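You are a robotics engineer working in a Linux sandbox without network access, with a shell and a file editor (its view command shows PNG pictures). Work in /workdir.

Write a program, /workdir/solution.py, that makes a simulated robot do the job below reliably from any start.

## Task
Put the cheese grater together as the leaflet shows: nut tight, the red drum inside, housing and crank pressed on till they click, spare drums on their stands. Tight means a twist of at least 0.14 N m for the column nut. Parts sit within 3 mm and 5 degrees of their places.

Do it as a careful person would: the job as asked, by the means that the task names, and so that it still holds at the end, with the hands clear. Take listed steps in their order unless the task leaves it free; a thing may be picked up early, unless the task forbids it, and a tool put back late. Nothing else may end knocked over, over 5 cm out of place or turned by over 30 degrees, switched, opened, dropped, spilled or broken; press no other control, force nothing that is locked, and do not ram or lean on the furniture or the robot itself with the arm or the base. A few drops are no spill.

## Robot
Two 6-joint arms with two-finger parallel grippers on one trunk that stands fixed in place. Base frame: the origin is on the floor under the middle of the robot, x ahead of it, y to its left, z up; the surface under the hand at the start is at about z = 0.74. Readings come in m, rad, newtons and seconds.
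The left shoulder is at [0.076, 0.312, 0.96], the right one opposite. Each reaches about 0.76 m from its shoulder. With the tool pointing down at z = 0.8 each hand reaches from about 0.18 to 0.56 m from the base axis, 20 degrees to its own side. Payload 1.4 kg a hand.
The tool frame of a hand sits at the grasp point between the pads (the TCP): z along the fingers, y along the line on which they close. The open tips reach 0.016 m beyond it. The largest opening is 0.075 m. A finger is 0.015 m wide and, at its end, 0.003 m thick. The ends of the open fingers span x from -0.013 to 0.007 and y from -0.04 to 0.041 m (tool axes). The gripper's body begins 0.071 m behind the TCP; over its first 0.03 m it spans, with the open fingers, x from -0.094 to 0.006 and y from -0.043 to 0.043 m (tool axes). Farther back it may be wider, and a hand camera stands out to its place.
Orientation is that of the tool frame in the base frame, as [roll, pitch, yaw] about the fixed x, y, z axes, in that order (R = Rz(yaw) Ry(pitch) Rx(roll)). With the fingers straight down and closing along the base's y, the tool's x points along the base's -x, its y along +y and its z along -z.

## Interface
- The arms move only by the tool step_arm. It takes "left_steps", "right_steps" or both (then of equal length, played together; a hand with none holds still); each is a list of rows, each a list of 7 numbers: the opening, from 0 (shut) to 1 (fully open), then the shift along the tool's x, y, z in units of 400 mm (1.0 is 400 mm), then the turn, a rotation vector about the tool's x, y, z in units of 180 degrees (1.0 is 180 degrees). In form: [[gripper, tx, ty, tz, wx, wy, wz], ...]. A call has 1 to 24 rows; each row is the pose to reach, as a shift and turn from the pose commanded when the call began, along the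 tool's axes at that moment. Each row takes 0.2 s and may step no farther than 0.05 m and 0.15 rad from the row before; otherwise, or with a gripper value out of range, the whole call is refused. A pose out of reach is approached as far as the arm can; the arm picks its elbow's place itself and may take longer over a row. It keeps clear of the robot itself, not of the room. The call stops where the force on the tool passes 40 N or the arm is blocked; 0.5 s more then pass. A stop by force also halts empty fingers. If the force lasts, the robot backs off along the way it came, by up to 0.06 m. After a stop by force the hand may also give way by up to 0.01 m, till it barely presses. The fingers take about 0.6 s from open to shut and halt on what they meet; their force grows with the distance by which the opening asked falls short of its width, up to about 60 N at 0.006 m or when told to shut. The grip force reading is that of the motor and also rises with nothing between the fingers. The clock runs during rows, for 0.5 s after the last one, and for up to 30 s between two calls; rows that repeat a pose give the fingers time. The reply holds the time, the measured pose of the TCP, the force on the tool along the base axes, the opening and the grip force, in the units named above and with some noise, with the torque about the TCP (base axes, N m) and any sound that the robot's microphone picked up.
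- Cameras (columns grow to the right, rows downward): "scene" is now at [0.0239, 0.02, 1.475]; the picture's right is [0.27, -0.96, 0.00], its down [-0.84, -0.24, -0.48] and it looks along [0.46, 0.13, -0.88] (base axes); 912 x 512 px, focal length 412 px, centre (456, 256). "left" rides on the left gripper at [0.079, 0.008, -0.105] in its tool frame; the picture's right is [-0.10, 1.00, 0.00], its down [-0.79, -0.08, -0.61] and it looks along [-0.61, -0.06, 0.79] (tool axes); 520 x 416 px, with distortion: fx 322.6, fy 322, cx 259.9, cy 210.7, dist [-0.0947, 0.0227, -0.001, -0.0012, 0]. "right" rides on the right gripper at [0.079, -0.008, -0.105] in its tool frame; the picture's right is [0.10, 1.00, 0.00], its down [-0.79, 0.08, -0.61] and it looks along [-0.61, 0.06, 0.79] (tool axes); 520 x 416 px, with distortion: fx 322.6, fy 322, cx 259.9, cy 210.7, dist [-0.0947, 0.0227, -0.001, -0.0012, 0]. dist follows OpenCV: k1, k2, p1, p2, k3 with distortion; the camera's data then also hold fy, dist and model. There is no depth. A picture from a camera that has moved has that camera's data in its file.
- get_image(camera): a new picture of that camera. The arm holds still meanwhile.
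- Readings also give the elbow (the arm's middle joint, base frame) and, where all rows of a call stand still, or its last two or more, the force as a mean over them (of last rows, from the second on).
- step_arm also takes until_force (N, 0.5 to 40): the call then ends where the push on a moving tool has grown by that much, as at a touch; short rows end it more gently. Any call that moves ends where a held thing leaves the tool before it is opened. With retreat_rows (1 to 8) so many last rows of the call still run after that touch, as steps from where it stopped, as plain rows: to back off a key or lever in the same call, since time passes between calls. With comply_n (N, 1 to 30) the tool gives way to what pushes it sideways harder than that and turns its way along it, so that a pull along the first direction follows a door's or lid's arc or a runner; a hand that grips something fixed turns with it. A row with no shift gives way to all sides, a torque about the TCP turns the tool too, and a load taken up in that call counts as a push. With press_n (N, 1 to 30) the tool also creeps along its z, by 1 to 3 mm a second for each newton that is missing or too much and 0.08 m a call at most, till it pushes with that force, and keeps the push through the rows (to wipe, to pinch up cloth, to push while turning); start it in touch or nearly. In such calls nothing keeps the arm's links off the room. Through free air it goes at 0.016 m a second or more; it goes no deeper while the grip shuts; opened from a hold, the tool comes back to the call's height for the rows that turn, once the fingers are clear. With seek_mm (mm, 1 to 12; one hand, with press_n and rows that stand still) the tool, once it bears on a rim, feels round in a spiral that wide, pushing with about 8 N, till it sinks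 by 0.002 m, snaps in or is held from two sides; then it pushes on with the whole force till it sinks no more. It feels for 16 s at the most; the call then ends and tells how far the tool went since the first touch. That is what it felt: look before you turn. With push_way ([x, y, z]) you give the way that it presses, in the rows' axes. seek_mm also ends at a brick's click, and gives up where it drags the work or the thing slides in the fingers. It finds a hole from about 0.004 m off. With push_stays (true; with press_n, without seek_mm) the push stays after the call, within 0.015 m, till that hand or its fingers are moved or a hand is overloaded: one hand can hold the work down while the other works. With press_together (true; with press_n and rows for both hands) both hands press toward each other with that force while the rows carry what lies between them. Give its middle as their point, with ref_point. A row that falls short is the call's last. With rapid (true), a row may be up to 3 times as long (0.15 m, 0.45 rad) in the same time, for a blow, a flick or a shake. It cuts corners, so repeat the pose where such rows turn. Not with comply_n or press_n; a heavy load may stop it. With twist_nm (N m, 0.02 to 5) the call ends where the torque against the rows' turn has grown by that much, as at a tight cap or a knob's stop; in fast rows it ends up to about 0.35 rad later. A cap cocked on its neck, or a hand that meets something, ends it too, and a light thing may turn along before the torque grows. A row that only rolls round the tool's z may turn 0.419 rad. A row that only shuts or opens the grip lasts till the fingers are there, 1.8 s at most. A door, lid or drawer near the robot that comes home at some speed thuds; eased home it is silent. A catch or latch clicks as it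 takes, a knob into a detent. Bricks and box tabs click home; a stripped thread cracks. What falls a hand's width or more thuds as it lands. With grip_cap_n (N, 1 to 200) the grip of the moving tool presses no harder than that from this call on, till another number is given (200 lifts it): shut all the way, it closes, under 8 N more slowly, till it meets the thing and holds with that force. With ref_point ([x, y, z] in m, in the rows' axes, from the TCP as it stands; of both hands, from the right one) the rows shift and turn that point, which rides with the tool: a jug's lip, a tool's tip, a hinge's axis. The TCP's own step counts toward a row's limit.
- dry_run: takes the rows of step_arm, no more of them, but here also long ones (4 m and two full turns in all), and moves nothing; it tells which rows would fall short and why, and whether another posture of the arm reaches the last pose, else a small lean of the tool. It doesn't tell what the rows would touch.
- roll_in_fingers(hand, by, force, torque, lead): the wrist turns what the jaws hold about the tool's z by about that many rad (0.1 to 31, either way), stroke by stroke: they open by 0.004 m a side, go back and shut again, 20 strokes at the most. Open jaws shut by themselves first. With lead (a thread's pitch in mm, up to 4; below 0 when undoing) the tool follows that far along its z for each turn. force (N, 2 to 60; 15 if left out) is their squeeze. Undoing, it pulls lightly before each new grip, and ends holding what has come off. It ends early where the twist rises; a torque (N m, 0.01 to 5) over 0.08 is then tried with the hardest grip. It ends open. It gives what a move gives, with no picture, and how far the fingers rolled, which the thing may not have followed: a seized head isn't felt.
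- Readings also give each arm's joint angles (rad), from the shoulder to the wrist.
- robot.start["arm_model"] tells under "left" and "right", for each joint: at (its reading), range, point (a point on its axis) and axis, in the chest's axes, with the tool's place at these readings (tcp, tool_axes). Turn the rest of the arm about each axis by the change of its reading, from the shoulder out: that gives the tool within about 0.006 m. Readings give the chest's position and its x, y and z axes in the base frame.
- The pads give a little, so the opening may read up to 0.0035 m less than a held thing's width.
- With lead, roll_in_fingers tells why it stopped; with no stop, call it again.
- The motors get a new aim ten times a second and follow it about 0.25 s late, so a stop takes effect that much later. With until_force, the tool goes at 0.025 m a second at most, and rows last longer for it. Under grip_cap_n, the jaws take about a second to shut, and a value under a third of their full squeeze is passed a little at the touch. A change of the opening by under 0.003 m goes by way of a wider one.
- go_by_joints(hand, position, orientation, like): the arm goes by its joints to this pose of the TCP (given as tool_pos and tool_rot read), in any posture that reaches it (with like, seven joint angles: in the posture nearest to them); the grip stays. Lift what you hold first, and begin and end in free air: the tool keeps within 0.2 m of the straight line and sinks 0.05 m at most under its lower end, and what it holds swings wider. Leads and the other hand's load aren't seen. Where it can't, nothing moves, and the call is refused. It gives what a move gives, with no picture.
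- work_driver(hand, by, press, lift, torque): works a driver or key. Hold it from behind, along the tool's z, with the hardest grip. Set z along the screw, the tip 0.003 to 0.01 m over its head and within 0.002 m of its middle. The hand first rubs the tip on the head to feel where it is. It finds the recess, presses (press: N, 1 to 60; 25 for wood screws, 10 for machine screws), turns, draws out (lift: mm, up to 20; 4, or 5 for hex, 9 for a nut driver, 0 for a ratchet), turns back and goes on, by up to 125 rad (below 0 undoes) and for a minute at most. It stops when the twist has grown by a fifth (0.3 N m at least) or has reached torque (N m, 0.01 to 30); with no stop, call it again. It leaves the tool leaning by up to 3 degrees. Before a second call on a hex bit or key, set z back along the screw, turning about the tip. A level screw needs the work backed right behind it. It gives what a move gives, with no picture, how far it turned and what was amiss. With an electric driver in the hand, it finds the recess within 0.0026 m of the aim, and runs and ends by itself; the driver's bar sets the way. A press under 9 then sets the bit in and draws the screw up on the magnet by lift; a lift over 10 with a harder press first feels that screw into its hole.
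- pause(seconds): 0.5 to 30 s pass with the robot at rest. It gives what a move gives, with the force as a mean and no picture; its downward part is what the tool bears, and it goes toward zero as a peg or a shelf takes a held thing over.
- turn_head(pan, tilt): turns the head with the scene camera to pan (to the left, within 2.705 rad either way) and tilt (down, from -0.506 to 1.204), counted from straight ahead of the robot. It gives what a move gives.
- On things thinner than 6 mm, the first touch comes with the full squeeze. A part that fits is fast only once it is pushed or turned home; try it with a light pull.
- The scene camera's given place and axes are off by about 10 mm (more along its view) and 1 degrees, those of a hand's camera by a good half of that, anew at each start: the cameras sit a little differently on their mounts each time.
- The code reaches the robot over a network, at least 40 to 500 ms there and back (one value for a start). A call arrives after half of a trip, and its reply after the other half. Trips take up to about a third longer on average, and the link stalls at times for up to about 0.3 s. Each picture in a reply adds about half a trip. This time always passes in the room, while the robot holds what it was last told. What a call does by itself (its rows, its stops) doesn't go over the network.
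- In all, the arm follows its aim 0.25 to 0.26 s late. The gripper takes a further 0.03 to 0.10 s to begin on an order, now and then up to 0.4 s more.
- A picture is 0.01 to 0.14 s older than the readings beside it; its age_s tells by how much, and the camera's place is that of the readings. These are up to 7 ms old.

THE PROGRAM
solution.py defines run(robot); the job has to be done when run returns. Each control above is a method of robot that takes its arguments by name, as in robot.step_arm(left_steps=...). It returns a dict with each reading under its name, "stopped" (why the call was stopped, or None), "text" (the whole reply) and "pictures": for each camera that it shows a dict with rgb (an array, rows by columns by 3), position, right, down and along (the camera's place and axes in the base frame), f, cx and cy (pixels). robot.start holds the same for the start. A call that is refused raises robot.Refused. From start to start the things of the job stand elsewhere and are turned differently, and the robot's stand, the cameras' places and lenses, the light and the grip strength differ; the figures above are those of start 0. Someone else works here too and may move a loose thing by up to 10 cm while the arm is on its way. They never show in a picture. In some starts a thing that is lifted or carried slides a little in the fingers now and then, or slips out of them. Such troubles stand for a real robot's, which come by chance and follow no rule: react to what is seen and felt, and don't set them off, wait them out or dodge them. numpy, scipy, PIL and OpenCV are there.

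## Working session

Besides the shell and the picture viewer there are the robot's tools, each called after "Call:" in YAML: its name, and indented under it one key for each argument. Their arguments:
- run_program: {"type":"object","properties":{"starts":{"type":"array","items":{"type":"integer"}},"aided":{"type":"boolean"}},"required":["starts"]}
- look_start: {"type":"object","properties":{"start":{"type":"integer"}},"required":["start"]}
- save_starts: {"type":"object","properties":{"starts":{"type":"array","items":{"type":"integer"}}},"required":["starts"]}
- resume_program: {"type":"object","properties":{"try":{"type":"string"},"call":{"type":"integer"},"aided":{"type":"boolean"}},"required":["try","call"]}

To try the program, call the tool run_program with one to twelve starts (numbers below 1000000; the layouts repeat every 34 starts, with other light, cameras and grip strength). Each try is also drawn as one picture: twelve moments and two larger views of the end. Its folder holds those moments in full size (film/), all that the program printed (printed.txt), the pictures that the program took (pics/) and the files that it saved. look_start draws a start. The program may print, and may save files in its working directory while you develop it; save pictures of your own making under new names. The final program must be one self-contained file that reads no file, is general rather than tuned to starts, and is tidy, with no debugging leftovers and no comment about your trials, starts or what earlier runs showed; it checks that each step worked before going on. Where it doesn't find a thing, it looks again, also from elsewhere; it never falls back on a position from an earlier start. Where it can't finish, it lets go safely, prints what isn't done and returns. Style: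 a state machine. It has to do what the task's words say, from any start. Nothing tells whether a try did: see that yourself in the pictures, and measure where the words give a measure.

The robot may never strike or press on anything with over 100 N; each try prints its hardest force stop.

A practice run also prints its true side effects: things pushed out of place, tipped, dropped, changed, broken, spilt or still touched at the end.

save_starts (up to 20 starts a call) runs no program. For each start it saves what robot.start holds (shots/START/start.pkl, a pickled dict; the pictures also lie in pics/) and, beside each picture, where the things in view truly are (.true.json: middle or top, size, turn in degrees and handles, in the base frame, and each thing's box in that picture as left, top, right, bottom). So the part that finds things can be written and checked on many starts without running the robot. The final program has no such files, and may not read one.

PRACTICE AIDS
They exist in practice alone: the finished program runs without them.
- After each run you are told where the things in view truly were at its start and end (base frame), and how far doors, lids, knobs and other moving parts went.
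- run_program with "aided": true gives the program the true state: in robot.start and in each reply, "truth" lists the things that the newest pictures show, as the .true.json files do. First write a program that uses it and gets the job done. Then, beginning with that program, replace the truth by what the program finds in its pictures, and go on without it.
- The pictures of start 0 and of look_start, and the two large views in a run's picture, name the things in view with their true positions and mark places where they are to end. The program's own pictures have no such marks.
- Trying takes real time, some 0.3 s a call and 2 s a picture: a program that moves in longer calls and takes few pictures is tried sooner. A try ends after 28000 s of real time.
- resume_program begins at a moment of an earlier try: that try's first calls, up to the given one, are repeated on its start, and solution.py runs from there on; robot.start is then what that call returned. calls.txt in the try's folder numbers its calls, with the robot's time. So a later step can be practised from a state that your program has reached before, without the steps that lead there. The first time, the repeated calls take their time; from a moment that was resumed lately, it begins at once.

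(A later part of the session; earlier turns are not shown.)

```bash
cd /workdir; cat src/c_view.py src/d_kit.py src/e_belief.py
```

```text
# ----------------------------------------------------------------------------
# Pictures
# ----------------------------------------------------------------------------

def sample(image, uv):
    uv = np.asarray(uv, np.float32)
    flat = uv if uv.ndim == 3 else uv[None]
    out = cv2.remap(image, flat[..., 0], flat[..., 1], cv2.INTER_LINEAR, borderMode=cv2.BORDER_REPLICATE)
    return out if uv.ndim == 3 else out[0]


class View:
    """A picture with its lens, and its brightness and colour on a log scale."""

    def __init__(self, rgb, focal, centre, dist, camera):
        self.rgb, self.dist, self.camera = rgb, dist, camera
        self.focal, self.centre = focal, centre
        self.size = np.array(rgb.shape[1::-1])
        self.maps, self.smaller = {}, {1: self}
        smooth = cv2.GaussianBlur(self.rgb.astype(np.float32), (0, 0), 0.6)
        r, g, b = np.log(smooth + 8).transpose(2, 0, 1)
        self.tone = np.dstack([0.35 * r + 0.45 * g + 0.2 * b, r - g, g - b])
        local = cv2.GaussianBlur(smooth, (0, 0), 3) + 16
        self.gain = 1 / np.linalg.norm(local, axis=2)
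        hue = local * self.gain[..., None]
        slopes = (cv2.Scharr(smooth, cv2.CV_32F, *order, scale=1 / 32) for order in ((1, 0), (0, 1)))
        self.du, self.dv = (4 * d - 3 * hue * (d * hue).sum(2, keepdims=True) for d in slopes)

    @classmethod
    def of(cls, picture, camera, rows=None):
        focal = np.array([picture["f"], picture.get("fy", picture["f"])]) + camera.lens.error[0]
        centre = np.array([picture["cx"], picture["cy"]]) - 0.5 + camera.lens.error[1:]
        return cls(np.asarray(picture["rgb"])[:rows], focal, centre, picture.get("dist", [0] * 5), camera)

    def shrunk(self, n):
        if n not in self.smaller:
            w, h = self.size // n
            rgb = cv2.resize(self.rgb[:h * n, :w * n], (int(w), int(h)), interpolation=cv2.INTER_AREA)
            self.smaller[n] = View(rgb, self.focal / n, (self.centre + 0.5) / n - 0.5, self.dist, self.camera)
        return self.smaller[n]

    @property
    def T(self):
        return self.camera.T

    def project(self, pts):
        """Pixels of points given in the camera's axes."""
        pts = np.asarray(pts)
        xy = np.clip(pts[..., :2] / np.maximum(pts[..., 2:], 1e-3), -3, 3)
        x, y = xy[..., 0], xy[..., 1]
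        k1, k2, p1, p2, k3 = self.dist
        rr = x * x + y * y
        gain = 1 + rr * (k1 + rr * (k2 + rr * k3))
        return np.stack([x * gain + 2 * p1 * x * y + p2 * (rr + 2 * x * x),
                         y * gain + 2 * p2 * x * y + p1 * (rr + 2 * y * y)], -1) * self.focal + self.centre

    def rays(self, uv):
        """Directions, in the camera's axes and with z = 1, in which pixels look."""
        uv = np.asarray(uv, float)
        xy = (uv - self.centre) / self.focal
        one = np.ones(xy.shape[:-1] + (1,))
        for _ in range(5):
            xy = xy + (uv - self.project(np.concatenate([xy, one], -1))) / self.focal
        return np.concatenate([xy, one], -1)

    def pixel(self, pts):
        return self.project(apply(inv(self.T), pts))

    def on_plane(self, uv, z):
        d = self.rays(uv) @ self.T[:3, :3].T
        return self.T[:3, 3] + d * ((z - self.T[2, 3]) / d[..., 2:])

    def shows(self, uv, border=4):
        return ((uv > border) & (uv < self.size - 1 - border)).all(-1)

    def colours(self):
        """Brightness, redness and yellowness beside those of the board."""
        return (self.tone - self.camera.cast.astype(np.float32)).transpose(2, 0, 1)

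    def mask(self, z, test):
        """The pixels that look at points of a level plane which pass a test."""
        uv = np.stack(np.meshgrid(np.arange(1, self.size[0], 3), np.arange(1, self.size[1], 3)), -1)
        ok = test(self.on_plane(uv, z)) & (self.rays(uv) @ self.T[2, :3] * (z - self.T[2, 3]) > 0)
        return cv2.resize(ok.astype(np.uint8), self.rgb.shape[1::-1], interpolation=cv2.INTER_NEAREST)

    def edges_across(self, uv, normal, reach, count=4):
        """Offsets (pixels) and strengths of the clearest edges along short lines across a contour."""
        steps = np.arange(-reach - 3, reach + 3.1, 0.5)
        line = uv[:, None] + steps[None, :, None] * normal[:, None]
        tangent = normal[:, None, ::-1] * [1, -1]
        slope = sum(sample(self.du, line + s * tangent) * normal[:, None, :1]
                    + sample(self.dv, line + s * tangent) * normal[:, None, 1:] for s in (-1.5, 0, 1.5)) / 3
        slope = np.linalg.norm(slope, axis=2)
        slope = (slope[:, :-2] + 2 * slope[:, 1:-1] + slope[:, 2:]) / 4
        before, here, after = slope[:, 4:-6], slope[:, 5:-5], slope[:, 6:-4]
        sharp = here - 0.8 * np.minimum(slope[:, :-10], slope[:, 10:])
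        sharp = sharp * sample(self.gain, line[:, 6:-6])
        sharp = np.where((here >= before) & (here > after), np.maximum(sharp, 0), 0)
        best = np.argsort(-sharp, axis=1)[:, :count]
        before, here, after, sharp = (np.take_along_axis(m, best, 1) for m in (before, here, after, sharp))
        fine = 0.25 * (after - before) / np.maximum(2 * here - before - after, 1e-9)
        return steps[6:-6][best] + np.clip(fine, -0.25, 0.25), sharp ** 2 / (sharp ** 2 + 0.025 ** 2)

    def edge_maps(self, spread):
        """For eight directions, how clear an edge lies within a few pixels of each place."""
        if spread not in self.maps:
            uu, uv, vv = ((a * b).sum(2) for a, b in ((self.du, self.du), (self.du, self.dv), (self.dv, self.dv)))
            uu, uv, vv = (cv2.GaussianBlur(m, (0, 0), 0.6) for m in (uu, uv, vv))
            slope = np.sqrt(np.hypot(uu - vv, 2 * uv))
            sharp = (slope - 0.8 * cv2.erode(slope, np.ones((5, 5), np.uint8))) * self.gain
            strength = sharp ** 2 / (sharp ** 2 + 0.035 ** 2)
            angle = 0.5 * np.arctan2(2 * uv, uu - vv)
            disc = cv2.getStructuringElement(cv2.MORPH_ELLIPSE, (2 * spread + 1,) * 2)
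            maps = []
            for k in range(8):
                agree = np.cos(angle - np.float32(k * np.pi / 8)) ** 2
                agree = agree * agree
                m = cv2.GaussianBlur(cv2.dilate(strength * agree * agree * agree, disc), (0, 0), 0.4 + 0.4 * spread)
                maps.append(m - 0.5 * cv2.blur(m, (12 + 6 * spread + 1,) * 2))
            self.maps[spread] = np.array(maps, np.float32)
        return self.maps[spread]

    def match(self, uv, normal, shifts, spread=2, weight=None):
        """How well a contour lies on the picture's edges at each of some shifts."""
        way = np.round(np.arctan2(normal[:, 1], normal[:, 0]) * 8 / np.pi).astype(int) % 8
        at = np.round(uv).astype(np.int32)[None] + np.asarray(shifts, np.int32)[:, None]
        u, v = np.clip(at[..., 0], 0, self.size[0] - 1), np.clip(at[..., 1], 0, self.size[1] - 1)
        found = self.edge_maps(spread)[way, v, u]
        found[(u != at[..., 0]) | (v != at[..., 1])] = 0.15
        return np.average(found, axis=1, weights=weight)


def square(reach, step):
    line = np.arange(-(reach // step), reach // step + 1) * step
    return np.stack(np.meshgrid(line, line), -1).reshape(-1, 2)


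def rivals(uv, normal, pitch):
    """Offsets across a contour of the model edges beside each of its points, and their presence."""
    far, i = cKDTree(uv).query(uv, min(12, len(uv)), distance_upper_bound=9)
    found = np.isfinite(far)
    i = np.where(found, i, 0)
    d = uv[i] - uv[:, None]
    across = (d * normal[:, None]).sum(2)
    along = np.abs(d[..., 0] * normal[:, None, 1] - d[..., 1] * normal[:, None, 0])
    parallel = (normal[i] * normal[:, None]).sum(2) ** 2 > 0.8
    return across, found & parallel & (along < 0.9 * pitch) & (np.abs(across) > 0.3 + 0.1 * along)


def pull(offsets, strengths, beside, sigma):
    """How far the picture's edges draw each contour point, and how surely."""
    across, present = beside
    own = np.exp(-0.5 * (offsets / sigma) ** 2)
    nearest = np.where(present[:, None], (offsets[..., None] - across[:, None]) ** 2, 1e4).min(2)
    mine = 1 / (1 + np.exp(np.clip((offsets ** 2 - nearest) / sigma ** 2, -30, 30)))
    w = strengths * own * mine
    total = w.sum(1)
    return (w * offsets).sum(1) / (total + 1e-9), total / ((strengths * own).sum(1) + 0.25)


# ----------------------------------------------------------------------------
# The kit: shapes in mm, each in its own axes with z up from its underside
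# ----------------------------------------------------------------------------

TABLE = 0.74
ALONG_X = rot(EY * np.pi / 2)
ON_X, ON_Y, ANY = (0, 180), (90, 270), range(0, 360, 15)


class Kind:
    """A shape: its mesh, its solids, its symmetry about z and the ways it can lie.

    fold is 0 for a round shape. A rest is the direction, in the shape's axes, that points down.
    A grip is a place for the pads, the headings of the line on which they close, the width there,
    how far from the fingertips it lies, and a cost.
    """

    def __init__(self, surfaces, solids, fold=1, rests=(), grips=(), spacing=1.5, clear=False, unpainted=(0, 0)):
        self.mesh = Mesh(surfaces, spacing * MM, clear)
        pts, normals = self.mesh.skin(700)
        painted = (pts[:, 2] <= unpainted[0] * MM) | (pts[:, 2] >= unpainted[1] * MM)
        self.paint = pts[painted][:260], normals[painted][:260]
        self.solids, self.fold, self.grips = solids, fold, grips
        self.hull = np.vstack([solid.samples() for solid in solids])
        self.clarity = 0.34 if clear else 0.42
        self.rests = [frame_z(-unit(down)).T for down in rests]

    def ways_to_lie(self, step=20):
        """Every rest, turned about the vertical in steps as far as that makes a difference."""
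        for R in self.rests:
            sweep = {0: 1, 1: 360, 2: 180}[self.fold] if abs(R[2, 2]) > 0.99 else 360
            yield from (rot(EZ * yaw * DEG) @ R for yaw in range(0, sweep, step))

    def laid(self, R, xy, floor):
        """The pose, turned by R, that has its middle over xy and its lowest point on the floor."""
        return pose([*(xy[:2] - (R @ self.mesh.middle)[:2]), floor - (self.mesh.vertices @ R[2]).min()], R)


def stand_at(x):
    return lathe([(22.3, 14), (22, 14), (22, 20.4), (18.9, 23.5), (0, 23.5)], (x, 44.3, 0))


BOARD = Kind(
    [block(430, 165, 1, 0, 12), block(430, 5.8, 1, 12, 35.3, (0, 159, 0))],
    [Solid(430, 165, 0, 0, 12), Solid(430, 6, 0, 0, 38, (0, 159, 0))],
    rests=[-EZ], spacing=6)
BASE = Kind(
    [loft([(130, 80, 20, 2), (130, 80, 20, 12.2), (128.2, 78.2, 18.2, 14), (0, 0, 0, 14)]),
     stand_at(-96), stand_at(-26),
     lathe([(25, 14), (29, 14), (29, 17.3), (27, 17.3), (25, 14)], (-24, -35, 0)),
     loft([(22.4, 61.4, 1, 14), (26, 65, 3, 14), (26, 65, 3, 18), (24, 63, 1, 18), (22.4, 61.4, 1, 14)], (55, 6, 0)),
     lathe([(2.9, 14), (2.9, 32), (0, 32)], (55, 47, 0), sides=12)],
    [Solid(130, 80, 20, 0, 14), rod(22, 0, 24, (-96, 44.3, 0)), rod(22, 0, 24, (-26, 44.3, 0)),
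     rod(29, 0, 18, (-24, -35, 0)), Solid(26, 65, 3, 0, 18, (55, 6, 0)), rod(3, 0, 32, (55, 47, 0))],
    rests=[-EZ])
COLUMN = Kind(
    [block(22, 61.1, 0.3, 0, 5.6), lathe([(3.7, 5.6), (3.4, 5.6), (3.4, 0)], (0, 41, 0), sides=16),
     loft([(17.3, 15.3, 4, 5.6), (17, 15, 4, 5.6), (17, 15, 4, 65.3), (12.5, 10.5, 2, 65.3), (12.5, 10.5, 2, 83.2),
           (10.5, 8.5, 1, 85.2), (0, 0, 0, 85.2)], (0, -41.3, 0))],
    [Solid(22, 61, 0, 0, 6), Solid(17, 15, 4, 0, 66, (0, -41, 0)), Solid(12.5, 10.5, 2, 0, 86, (0, -41, 0))],
    rests=[-EZ, (1, 0, 0.083), (-1, 0, 0.083), (0, -1, 0.083), (0, 0.652, 0.758)],
    grips=[((0, -41, 52), ON_X, 34, 14, 0), ((0, -41, 52), ON_Y, 30, 14, 0)])
NUT = Kind(
    [lathe([(0, 0), (13.9, 0), (13.9, 16.1), (0, 18)])],
    [rod(14, 0, 18)],
    fold=0, rests=[-EZ, EX], grips=[((0, 0, 11), ANY, 28, 6, 0)])
DRUM = Kind(
    [lathe([(0, 70.5), (23, 70.5), (23, 0), (29.1, 0), (29.1, 8.7), (26, 8.7), (26, 21.5), (26, 60), (26, 70.5),
            (23.5, 74.6), (0, 74.6)]),
     lathe([(8.2, 74.6), (7.9, 74.6), (7.9, 82.9), (5.4, 82.9), (5.4, 96.7), (0, 96.7)], sides=16)],
    [rod(29, 0, 9), rod(26, 0, 75), rod(8, 0, 99)],
    fold=0, rests=[-EZ, (1, 0, 0.05)], unpainted=(20, 62),
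    grips=[((0, 0, 56), ANY, 52, 12, 0), ((0, 0, 4), ANY, 58, 6, 0.5)])
HOUSING = Kind(
    [lathe([(28.2, -36.9), (30.5, -36.9), (30.5, 36.9), (8, 36.9), (8, 34), (28.2, 34), (28.2, -36.9)],
           (0, 0, 50.7), ALONG_X),
     loft([(25.1, 22.2, 4.5, 71), (25.1, 22.2, 4.5, 96), (21.8, 18.9, 2, 96), (21.8, 18.9, 2, 73)], (-2.6, 0, 0)),
     loft([(14, 12.5, 2, 20), (14, 12.5, 2, 0), (17, 15.4, 3, 0), (17, 15.4, 3, 24.7)], (-2.6, 0, 0))],
    [rod(30.5, -37, 37, (0, 0, 51), ALONG_X), Solid(25, 22, 4, 51, 98, (-2.5, 0, 0)),
     Solid(17, 15, 3, 0, 51, (-2.5, 0, 0))],
    rests=[-EZ, EZ, EX, -EX, (0, 0.956, -0.292), (0, -0.956, -0.292), (0, 0.983, 0.182), (0, -0.983, 0.182)],
    grips=[((-2.5, 0, 87), ON_Y, 44, 11, 0), ((-2.5, 0, 93), ON_X, 50, 8, 0.2), ((-2.5, 0, 51), ON_Y, 61, 12, 0.4)])
CRANK = Kind(
    [lathe([(0, 0), (11, 0), (11, 21), (0, 21)], sides=24), block(27.5, 6.5, 1, 15.5, 21, (27.5, 0, 0)),
     lathe([(0, 14.5), (11, 14.5), (11, 52.6), (7.5, 56), (0, 56)], (55, 0, 0), sides=24)],
    [rod(11, 0, 21), Solid(27.5, 6.5, 0, 15, 21, (27.5, 0, 0)), rod(11, 14.5, 56, (55, 0, 0))],
    rests=[-EY, EY], grips=[((0, 0, 15), ANY, 22, 6, 0), ((55, 0, 38), ANY, 22, 7, 0.5)])
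CHUTE = Kind(
    [loft([(26.6, 23.4, 3, 0), (28.9, 25.7, 7.8, 0), (28.9, 25.7, 7.8, 8), (25.6, 22.6, 4, 11), (25.6, 22.6, 4, 53.6),
           (22.1, 19.1, 2, 53.6), (22.1, 19.1, 2, 11), (26.6, 23.4, 3, 11), (26.6, 23.4, 3, 0)])],
    [Solid(29, 26, 7, 0, 11), Solid(25.5, 22.5, 4, 0, 55)],
    fold=2, rests=[-EZ, EZ, (1, 0, 0.075), (0, 1, 0.075)], clear=True,
    grips=[((0, 0, 40), ON_X, 51, 12, 0), ((0, 0, 40), ON_Y, 45, 12, 0)])
PUSHER = Kind(
    [loft([(0, 0, 0, 0), (20, 17.9, 1.5, 0), (20, 17.9, 1.5, 60.3)]), block(25, 22.4, 3.5, 60.3, 63.1),
     lathe([(11.4, 63.1), (11.1, 63.1), (11.1, 80.1), (8.9, 82.3), (0, 82.3)], sides=24)],
    [Solid(20, 18, 1, 0, 61), Solid(25.5, 22.5, 3, 60, 64), rod(11, 0, 83)],
    fold=2, rests=[-EZ, (1, 0, -0.083), (0, 1, -0.075)],
    grips=[((0, 0, 76), ANY, 22, 7, 0), ((0, 0, 40), ON_X, 40, 10, 0.3), ((0, 0, 40), ON_Y, 36, 10, 0.3)])
CUP = Kind(
    [lathe([(0, 0), (23.9, 0), (28.5, 51.3), (24.8, 51.3), (20.2, 4.7), (0, 4.7)])],
    [rod(25.5, 0, 52), rod(27, 17, 52), rod(28.5, 35, 52)],
    fold=0, rests=[-EZ, EZ, (1, 0, -0.088)], grips=[((0, 0, 45), ANY, 57, 11, 0)])
LEAN = rot(-EX * 30 * DEG)
LEAFLET = Kind([block(210, 1, 0.5, 0, 305, R=LEAN)], [Solid(220, 50, 0, 0, 315, (0, 45, -26), LEAN)],
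               rests=[-EZ], spacing=6)

# A colour is log(red / green) and log(green / blue) beside the board's, and their deviations.
PALE, CLEAR, DARK, GREY = "pale", "clear", "dark", (-0.21, -0.39, 0.09, 0.13)
PURPLE, GREEN, BLUE = (0.17, -0.78, 0.18, 0.35), (-0.62, 0.3, 0.25, 0.35), (-0.58, -0.85, 0.3, 0.4)
RED, ORANGE, YELLOW = (0.98, 0.1, 0.35, 0.28), (0.5, 0.65, 0.15, 0.35), (0.12, 1.3, 0.12, 0.55)


class Step:
    """One step of the leaflet. Places are in mm in the base's axes: x to the right, y away, z up.

    The part goes on its support along `way` and may touch it over the last `stroke` of that way.
    It is brought to `hover` before that, and the hand lets go of it `short` of its seat.
    """

    def __init__(self, kind, colour, support, seat, stroke, way=-EZ, turn=None, hover=12, short=0):
        self.kind, self.colour, self.support = kind, colour, support
        self.seat, self.way = pose(np.array(seat) * MM, turn), way
        self.stroke, self.hover, self.short = stroke * MM, hover * MM, short * MM


KIT = {
    "column": Step(COLUMN, PALE, "base", (55, 6, 14), 18),
    "nut": Step(NUT, PURPLE, "base", (55, 47, 20), 12),
    "green drum": Step(DRUM, GREEN, "base", (-96, 44.3, 14), 10),
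    "blue drum": Step(DRUM, BLUE, "base", (-26, 44.3, 14), 10),
    "housing": Step(HOUSING, PALE, "column", (57.6, -35.2, 80), 20),
    "red drum": Step(DRUM, RED, "housing", (11.3, -35.2, 131), 66, EX, ALONG_X, hover=34, short=7),
    "crank": Step(CRANK, DARK, "housing", (95.5, -35.2, 131), 15, -EX, ALONG_X),
    "chute": Step(CHUTE, CLEAR, "housing", (55, -35.2, 169), 10),
    "pusher": Step(PUSHER, ORANGE, "housing", (55, -35.2, 163), 61),
    "cup": Step(CUP, YELLOW, "base", (-24, -35, 14), 4),
}


# ----------------------------------------------------------------------------
# What is known of the arms, the cameras and the things: one Kalman filter
# ----------------------------------------------------------------------------

class Belief:
    """The joint covariance of all estimates; each owner keeps and corrects its own values."""

    def __init__(self):
        self.cov = np.zeros((0, 0))
        self.owners = []

    def enrol(self, owner, cov):
        owner.slot = slice(len(self.cov), len(self.cov) + len(cov))
        self.cov = block_diag(self.cov, cov) if len(self.cov) else cov
        self.owners.append(owner)

    def rows(self, slot):
        return np.eye(len(self.cov))[slot]

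    def doubt(self, J):
        return J @ self.cov @ J.T

    def redefine(self, slot, J, noise):
        """The errors in a slot become J times the present errors, plus noise."""
        across = J @ self.cov
        self.cov[slot], self.cov[:, slot] = across, across.T
        self.cov[slot, slot] = across @ J.T + noise

    def learn(self, J, H, b):
        """Takes in a measurement of J times the errors, given by its normal equations."""
        gain = self.cov @ J.T @ np.linalg.inv(np.eye(len(H)) + H @ self.doubt(J))
        step = gain @ b
        self.cov = self.cov - gain @ H @ J @ self.cov
        self.cov = (self.cov + self.cov.T) / 2
        for owner in self.owners:
            owner.correct(step[owner.slot])


class Frame:
    """An estimated pose, in the room or riding on another frame."""

    def __init__(self, belief, parent, local, cov):
        self.belief, self.parent, self.local = belief, parent, local
        belief.enrol(self, cov)

    @property
    def T(self):
        return self.local if self.parent is None else self.parent.T @ self.local

    def correct(self, step):
        self.local = nudged(self.local, step)

    def slopes(self):
        """How this frame moves in the room with each error."""
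        own = self.belief.rows(self.slot)
        if self.parent is None:
            return own
        P = self.parent.T
        return both(P) @ own + carry(P[:3, :3] @ self.local[:3, 3]) @ self.parent.slopes()

    def seen_from(self, other):
        """This frame's pose in the axes of another, and how that moves with each error."""
        if other is None:
            return self.T, self.slopes()
        A, B = other.T, self.T
        return inv(A) @ B, both(A).T @ (self.slopes() - carry(B[:3, 3] - A[:3, 3]) @ other.slopes())

    def ride_on(self, parent):
        self.local, J = self.seen_from(parent)
        self.parent = parent
        self.belief.redefine(self.slot, J, 0)

    def put(self, parent, local, cov):
        self.parent, self.local = parent, local
        self.belief.redefine(self.slot, 0 * self.belief.rows(self.slot), cov)

    def slack(self, cov, about):
        """What an unseen motion, given in the axes of the pose `about` and around its origin, adds to the doubt."""
        about = about if self.parent is None else inv(self.parent.T) @ about
        A = carry(self.local[:3, 3] - about[:3, 3]) @ both(about)
        return A @ cov @ A.T

    def loosen(self, cov, about):
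        self.belief.cov[self.slot, self.slot] += self.slack(cov, about)


class Lens:
    """The errors, in pixels, of a camera's stated focal length and centre."""

    def __init__(self, belief):
        self.error = np.zeros(3)
        belief.enrol(self, np.eye(3))

    def correct(self, step):
        self.error = self.error + step


class Camera(Frame):
    """A camera's place on its mount, its lens, and the colour that the board has in its pictures."""

    def __init__(self, belief, name, parent, local, cov):
        super().__init__(belief, parent, local, cov)
        self.name, self.lens, self.cast = name, Lens(belief), np.array([5.0, 0.27, 0.49])


class Tool(Frame):
    """Where a hand truly is, given the motor readings: joint zeros, sag, play and the stand."""

    ZERO = np.array([14, 14, 14, 35, 30, 35]) * 1e-3
    SAG, SAG_DOUBT = np.array([[0, 1, 1.5, 4, 4, 4], [0, 1, 1.5, 4, 4, 4]]) * 1e-3
    PLAY, PLAY_DOUBT = np.array([[0, 1, 1, 2, 2, 2], [0, 1, 1, 2, 2, 2]]) * 1e-3
    WOBBLE = np.array([1.0, 0.7, 0.7, 1.5, 2.0, 2.0]) * 1e-3

    def __init__(self, belief, chain, q):
        self.belief, self.chain, self.q = belief, chain, q
        self.terms = np.array([np.zeros(6), self.SAG, self.PLAY, np.zeros(6)])
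        self.foot = pose(chain.points[0])
        doubts = np.r_[self.ZERO, self.SAG_DOUBT, self.PLAY_DOUBT, self.WOBBLE]
        belief.enrol(self, block_diag(spread(8, 0.6), np.diag(doubts ** 2)))
        self.parent, self.local = None, self.place(q)

    @property
    def stand(self):
        return self.foot @ pose(-self.chain.points[0])

    def factors(self, q):
        """What the terms of each joint's error are multiplied by: 1, gravity's torque, its sign, 1."""
        links = self.chain.links(q)
        joints = np.array([apply(T, p) for T, p in zip(links, self.chain.points)])
        axes = np.array([T[:3, :3] @ a for T, a in zip(links, self.chain.axes)])
        hand = apply(links[5] @ self.chain.home, [-0.04, 0, -0.11])
        torque = np.zeros(6)
        for weight, at, borne_by in ((12, joints[2], 2), (9, joints[3], 3), (5, joints[4], 4), (10, hand, 6)):
            lever = at - joints
            torque[:borne_by] += weight * (axes[:, 1] * lever[:, 0] - axes[:, 0] * lever[:, 1])[:borne_by]
        return np.array([np.ones(6), torque, np.tanh(torque / 0.05), np.ones(6)])

    def bend(self, q):
        return (self.terms * self.factors(q)).sum(0)

    def place(self, q):
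        return self.stand @ self.chain.forward(q + self.bend(q))

    def joints_for(self, T):
        """The readings at which the hand truly stands at T."""
        bent = self.chain.inverse(inv(self.stand) @ T)[0][0]
        return bent - self.bend(bent - self.bend(bent))

    def correct(self, step):
        self.foot = nudged(self.foot, step[:6])
        self.terms = self.terms + step[6:].reshape(4, 6)
        self.local = self.place(self.q)

    def slopes(self):
        J = both(self.foot) @ self.chain.jacobian(self.q + self.bend(self.q))
        own = np.hstack([carry(self.T[:3, 3] - self.foot[:3, 3])] + [J * f for f in self.factors(self.q)])
        return own @ self.belief.rows(self.slot)

    def follow(self, q):
        """Takes new readings; what was learnt of the unsteady part fades as the joints move."""
        keep = np.exp(-norm(q - self.q) / 0.5) * (1 - 0.3 * np.tanh(np.abs(q - self.q) / 0.01))
        slot = slice(self.slot.stop - 6, self.slot.stop)
        self.belief.redefine(slot, keep[:, None] * self.belief.rows(slot), np.diag((1 - keep ** 2) * self.WOBBLE ** 2))
        self.terms[3] *= keep
        self.q, self.local = q, self.place(q)
```

```bash
cd /workdir; cat src/f_track.py src/g_body.py
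```

```text
# ----------------------------------------------------------------------------
# Fitting a shape to the edges in a picture
# ----------------------------------------------------------------------------

class Contour:
    """The edge points that a shape shows when it stands at A in a camera's axes."""

    def __init__(self, view, kind, A, screens=(), most=320):
        mesh = kind.mesh
        self.view, self.pitch = view, 3.0
        per_pixel = max(norm(apply(A, mesh.middle)), 0.1) / view.focal[0]
        i, rim = mesh.outline(inv(A)[:3, 3], self.pitch * per_pixel)
        pts = apply(A, mesh.points[i])
        keep = view.shows(view.project(pts)) & (pts[:, 2] > 0.02)
        if keep.sum() > 2 * most:
            self.pitch = max(self.pitch, mesh.spacing / per_pixel) * keep.sum() / (2 * most)
            few = mesh.rank[i] < mesh.spacing / (self.pitch * per_pixel)
            i, rim, pts, keep = i[few], rim[few], pts[few], keep[few]
        bare = ~mesh.hides(A, pts)
        keep &= bare
        for screen, B in screens:
            keep[keep] = ~screen.hides(B, pts[keep])
        self.points, self.tangents, self.rim = mesh.points[i[keep]], mesh.tangents[i[keep]], rim[keep]
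        self.count, self.share = int(keep.sum()), keep.sum() / max(bare.sum(), 1)

    def pixels(self, A):
        """Where the points fall in the picture, and the directions across the contour there."""
        pts = apply(A, self.points)
        uv = self.view.project(pts)
        along = unit(self.view.project(pts + 1e-4 * self.tangents @ A[:3, :3].T) - uv)
        return uv, along[:, ::-1] * [1, -1]

    def slopes(self, A):
        """How each pixel moves with the shape's shift and turn and with the lens errors."""
        pts = apply(A, self.points)
        uv = self.view.project(pts)
        shift = np.moveaxis(self.view.project(pts + 1e-5 * np.eye(3)[:, None]) - uv, 0, 2) / 1e-5
        turn = np.cross((pts - A[:3, 3])[:, None], shift)
        zoom = ((uv - self.view.centre) / self.view.focal)[..., None]
        return np.concatenate([shift, turn, zoom, np.broadcast_to(np.eye(2), (len(uv), 2, 2))], 2)


def paint_pixels(view, kind, A, screens=()):
    """Pixels at which a shape that stands at A in the camera's axes shows its own colour."""
    pts, normals = kind.paint
    pts = apply(A, pts[(normals * unit(inv(A)[:3, 3] - pts)).sum(1) > 0.25])
    pts = pts[view.shows(view.project(pts)) & (pts[:, 2] > 0.02)]
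    for screen, B in [(kind.mesh, A), *screens]:
        pts = pts[~screen.hides(B, pts)]
    return view.project(pts)


class Fit:
    """The pose near a guess that best explains a picture's edges, and how well it does."""

    FEWEST = 14

    def __init__(self, view, kind, guess, doubt, screens=()):
        self.view, self.kind, self.guess, self.screens = view, kind, guess, screens
        self.doubt = doubt if len(doubt) == 9 else block_diag(doubt, np.zeros((3, 3)))
        self.step, self.quality = np.zeros(9), 0.0
        self.contour = Contour(view, kind, guess, screens)
        if not self.visible:
            return
        slopes = self.contour.slopes(guess)
        blur = np.sqrt(np.einsum("nai,ij,naj->", slopes, self.doubt, slopes) / (2 * len(slopes)))
        if blur > 2.5:
            self.search(slopes)
        for sigma in (3.5, 2.3, 1.5, 1.0) if blur > 2 else (2.3, 1.5, 1.0) if blur > 1 else (1.5, 1.0):
            if self.step.any():
                self.contour = Contour(view, kind, self.A, screens)
            if self.visible:
                self.refine(sigma)

    @property
    def A(self):
        return nudged(self.guess, self.step[:6])

    @property
    def visible(self):
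        return self.contour.count >= self.FEWEST

    def search(self, slopes):
        """Tries shifts in the picture, together with the most doubtful other motions."""
        mean = slopes.mean(0)
        cov = mean @ self.doubt @ mean.T + np.eye(2)
        follow = self.doubt @ mean.T @ np.linalg.inv(cov)
        sizes, ways = np.linalg.eigh(self.doubt - follow @ mean @ self.doubt)
        root = ways * np.sqrt(np.maximum(sizes, 0))
        _, sizes, ways = np.linalg.svd((slopes - mean).reshape(-1, 9) @ root / np.sqrt(len(slopes)), False)
        counts = np.minimum(np.round(sizes[:3] * 0.45), (4, 2, 1)).astype(int)
        trials = np.stack(np.meshgrid(*[np.arange(-n, n + 1) * 2.4 / (n + 0.7) for n in counts]), -1).reshape(-1, 3)
        reach = int(min(3.2 * np.sqrt(cov.diagonal().max()), 60))
        shifts = square(reach, 2 if reach < 30 else 3)
        far = (shifts @ np.linalg.inv(cov) * shifts).sum(1)
        shifts, far = shifts[far < 12], far[far < 12]
        best, stride = -np.inf, 1 + self.contour.count // 200
        for trial in trials[(trials ** 2).sum(1) < 7]:
            step = root @ ways[:3].T @ trial
            uv, normal = self.contour.pixels(nudged(self.guess, step[:6]))
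            score = self.view.match(uv[::stride], normal[::stride], shifts) - 0.004 * (far + trial @ trial)
            if score.max() > best:
                best, self.step = score.max(), step + follow @ shifts[score.argmax()]

    def refine(self, sigma):
        A, start = self.A, self.step
        uv, normal = self.contour.pixels(A)
        J = np.einsum("na,nai->ni", normal, self.contour.slopes(A))
        offsets, strengths = self.view.edges_across(uv, normal, int(2.5 * sigma + 2))
        beside = rivals(uv, normal, self.contour.pitch)
        drawn = np.r_[start[:6], 0, 0, 0]
        for _ in range(4):
            miss, trust = pull(offsets - (J @ (self.step - drawn))[:, None], strengths, beside, sigma)
            weighted = J.T * (trust / sigma ** 2)
            self.H, self.b = weighted @ J, weighted @ (1.3 * miss + J @ self.step)
            self.step = self.doubt @ np.linalg.solve(np.eye(9) + self.H @ self.doubt, self.b)
        offsets = offsets - (J @ (self.step - drawn))[:, None]
        self.quality = float((strengths * np.exp(-0.5 * offsets ** 2)).max(1).mean())

    def evidence(self):
        """The normal equations of the fit, weakened by what the shape's model cannot be trusted for."""
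        middle = apply(self.A, self.contour.points.mean(0))
        away = carry(self.A[:3, 3] - middle) @ both(frame_z(middle))
        floor = away @ spread(0.1 + norm(middle) * np.array([0.6, 0.6, 4.0]), np.array([0.35, 0.35, 0.15])) @ away.T
        soften = np.linalg.inv(np.eye(9) + self.H @ block_diag(floor, np.zeros((3, 3))))
        return soften @ self.H, soften @ self.b

    def surprise(self):
        """Squared number of deviations by which the fit disagrees with the guess."""
        H, b = self.evidence()
        step = np.linalg.lstsq(H[:6, :6], b[:6], rcond=1e-7)[0]
        return float(step @ np.linalg.solve(np.eye(9) + H @ self.doubt, b)[:6])


# ----------------------------------------------------------------------------
# The robot's own shape; the hand is given in mm in the tool's axes
# ----------------------------------------------------------------------------

OPEN = 0.075
MOUNTS = {"left": pose([0.079, 0.0078, -0.104], rot([-0.497, -0.5477, 1.6017])),
          "right": pose([0.079, -0.0078, -0.1045], rot([-0.5335, -0.4845, 1.415]))}
FINGER_SECTIONS = [  # z, back x, front x at the pad, front x at the outside, thickness
    (-66, -90, 16, 8, 24), (-56, -88, 15, 8, 21.5), (-48, -68, 14, 8, 19), (-30, -45, 12, 7.5, 13.5),
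    (-3, -22, 8.5, 7, 5.5), (16, -6, 6, 5.5, 2.6)]


def finger_mesh(margin=1.3):
    sections = FINGER_SECTIONS + [(16 + margin, 0, 0, 0, 0)]
    rings = [[(front + margin, -margin, z), (outer + margin, thick + margin, z),
              (back - margin, thick + margin, z), (back - margin, -margin, z)]
             for z, back, front, outer, thick in sections]
    return Mesh([(np.array(rings) * MM, "sharp")], 0.05)


def finger_beads():
    """Points on a finger's pad and outside, each with the room (mm) that it wants around it."""
    sections, beads = np.array(FINGER_SECTIONS, float), []
    for z in (15.5, 9, 1, -9, -20, -33, -47, -62):
        back, front, outer, thick = (np.interp(z, sections[:, 0], column) for column in sections[:, 1:].T)
        room = 1 + (16 - z) * 0.07
        for share in np.linspace(0, 1, 2 + int((front - back) // 22)):
            beads += [(back + share * (front - back), 0, z, room), (back + share * (outer - back), thick, z, room)]
    return np.array(beads) * MM


def hand_beads(widths):
    """Balls that cover the hand at some openings: their middles for each opening, and their radii."""
    beads = np.vstack([FINGER_BEADS, FINGER_BEADS * [1, -1, 1, 1], PALM_BEADS])
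    side = np.r_[np.ones(len(FINGER_BEADS)), -np.ones(len(FINGER_BEADS)), np.zeros(len(PALM_BEADS))]
    return beads[:, :3] + np.reshape(widths, (-1, 1, 1)) / 2 * side[:, None] * EY, beads[:, 3]


FINGER_BEADS = finger_beads()
PALM_BEADS = MM * np.array(
    [(x, y, -80, 20) for x in (-82, -44, -6) for y in (-40, -14, 14, 40)]
    + [(-44, 0, z, 42) for z in (-115, -145)] + [(-44, 0, -175, 52)]
    + [(x, 0, -122, 14) for x in (10, 32, 54)] + [(87, 0, -119, 29)])
FINGER = finger_mesh()
PALM = Mesh([block(50, 52, 1, -86, -64, (-44, 0, 0)), block(31, 31, 25, -200, -86, (-44, 0, 0))], 0.05)
STALK = Mesh([block(46, 7, 1, -130, -114, (32, 0, 0)), block(15, 14, 1, -136, -104, (87, 0, 0))], 0.05)
LIMB = Mesh([block(40, 40, 30, -40, 300)], 0.05)
DECK = Kind([block(130, 440, 1, 820, 880, (45, 0, 0))], [Solid(116, 420, 0, 740, 882, (45, 0, 0))], spacing=50)


class Arm:
    """One arm: its readings, its commanded pose, its estimated true pose and its camera."""

    def __init__(self, belief, hand, start):
        self.hand = hand
        self.chain = Chain(start["arm_model"][hand], np.round(start["chest position"], 3))
        self.tool = Tool(belief, self.chain, np.array(start[hand + "_joint angles"])[Chain.USED])
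        self.camera = Camera(belief, hand, self.tool, MOUNTS[hand], spread(4.5, 0.5))
        self.load = None
        self.read(start)
        self.aim, self.opening, self.anchored = self.q, OPEN, False
        self.droop, self.lead = np.zeros(6), np.zeros(6)

    def read(self, reply):
        """Takes the joint angles from a reply, refined by the finer reading of the tool's pose."""
        q = np.array(reply[self.hand + "_joint angles"])[Chain.USED]
        T = pose(reply[self.hand + "_tool_pos"], Rotation.from_euler("xyz", reply[self.hand + "_tool_rot"]).as_matrix())
        J = self.chain.jacobian(q)
        self.q = q + J.T @ np.linalg.solve(J @ J.T + spread(0.05, 0.012) / 1e-3 ** 2, gap(self.chain.forward(q), T))
        self.width = reply[self.hand + "_grip_width"]
        self.tool.follow(self.q)

    def solve(self, T):
        """Rough readings for a stack of true tool poses, and the room left to the joints' limits."""
        q = self.chain.inverse(inv(self.tool.stand) @ T)
        shifted_q = q[0] - self.tool.terms[0]
        return shifted_q, np.minimum(q[1], np.minimum(shifted_q - self.chain.low, self.chain.high - shifted_q).min(1))

    def beads(self, T, q, widths):
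        """Balls that cover hand and forearm in a stack of postures, and their radii."""
        middles, radii = hand_beads(widths)
        elbow, wrist = (apply(self.tool.stand, p)[:, None] for p in self.chain.elbow_and_wrist(q))
        limb = wrist + (elbow - wrist) * np.linspace(0, 1, 6)[:, None]
        return np.concatenate([apply(T, middles), limb], 1), np.r_[radii, np.full(6, 0.052)]

    def meshes(self, fingers_only):
        T = self.tool.T
        meshes = [(FINGER, T @ np.diag([1, side, 1, 1]) @ pose(EY * self.width / 2)) for side in (1, -1)]
        if fingers_only:
            return meshes
        joints = [apply(self.tool.stand @ link, p) for link, p in zip(self.chain.links(self.q), self.chain.points)]
        limbs = [(LIMB, pose(a, frame_z(b - a))) for a, b in zip(joints[1:3], joints[2:4])]
        return meshes + limbs + [(PALM, T), (STALK, T)]
```

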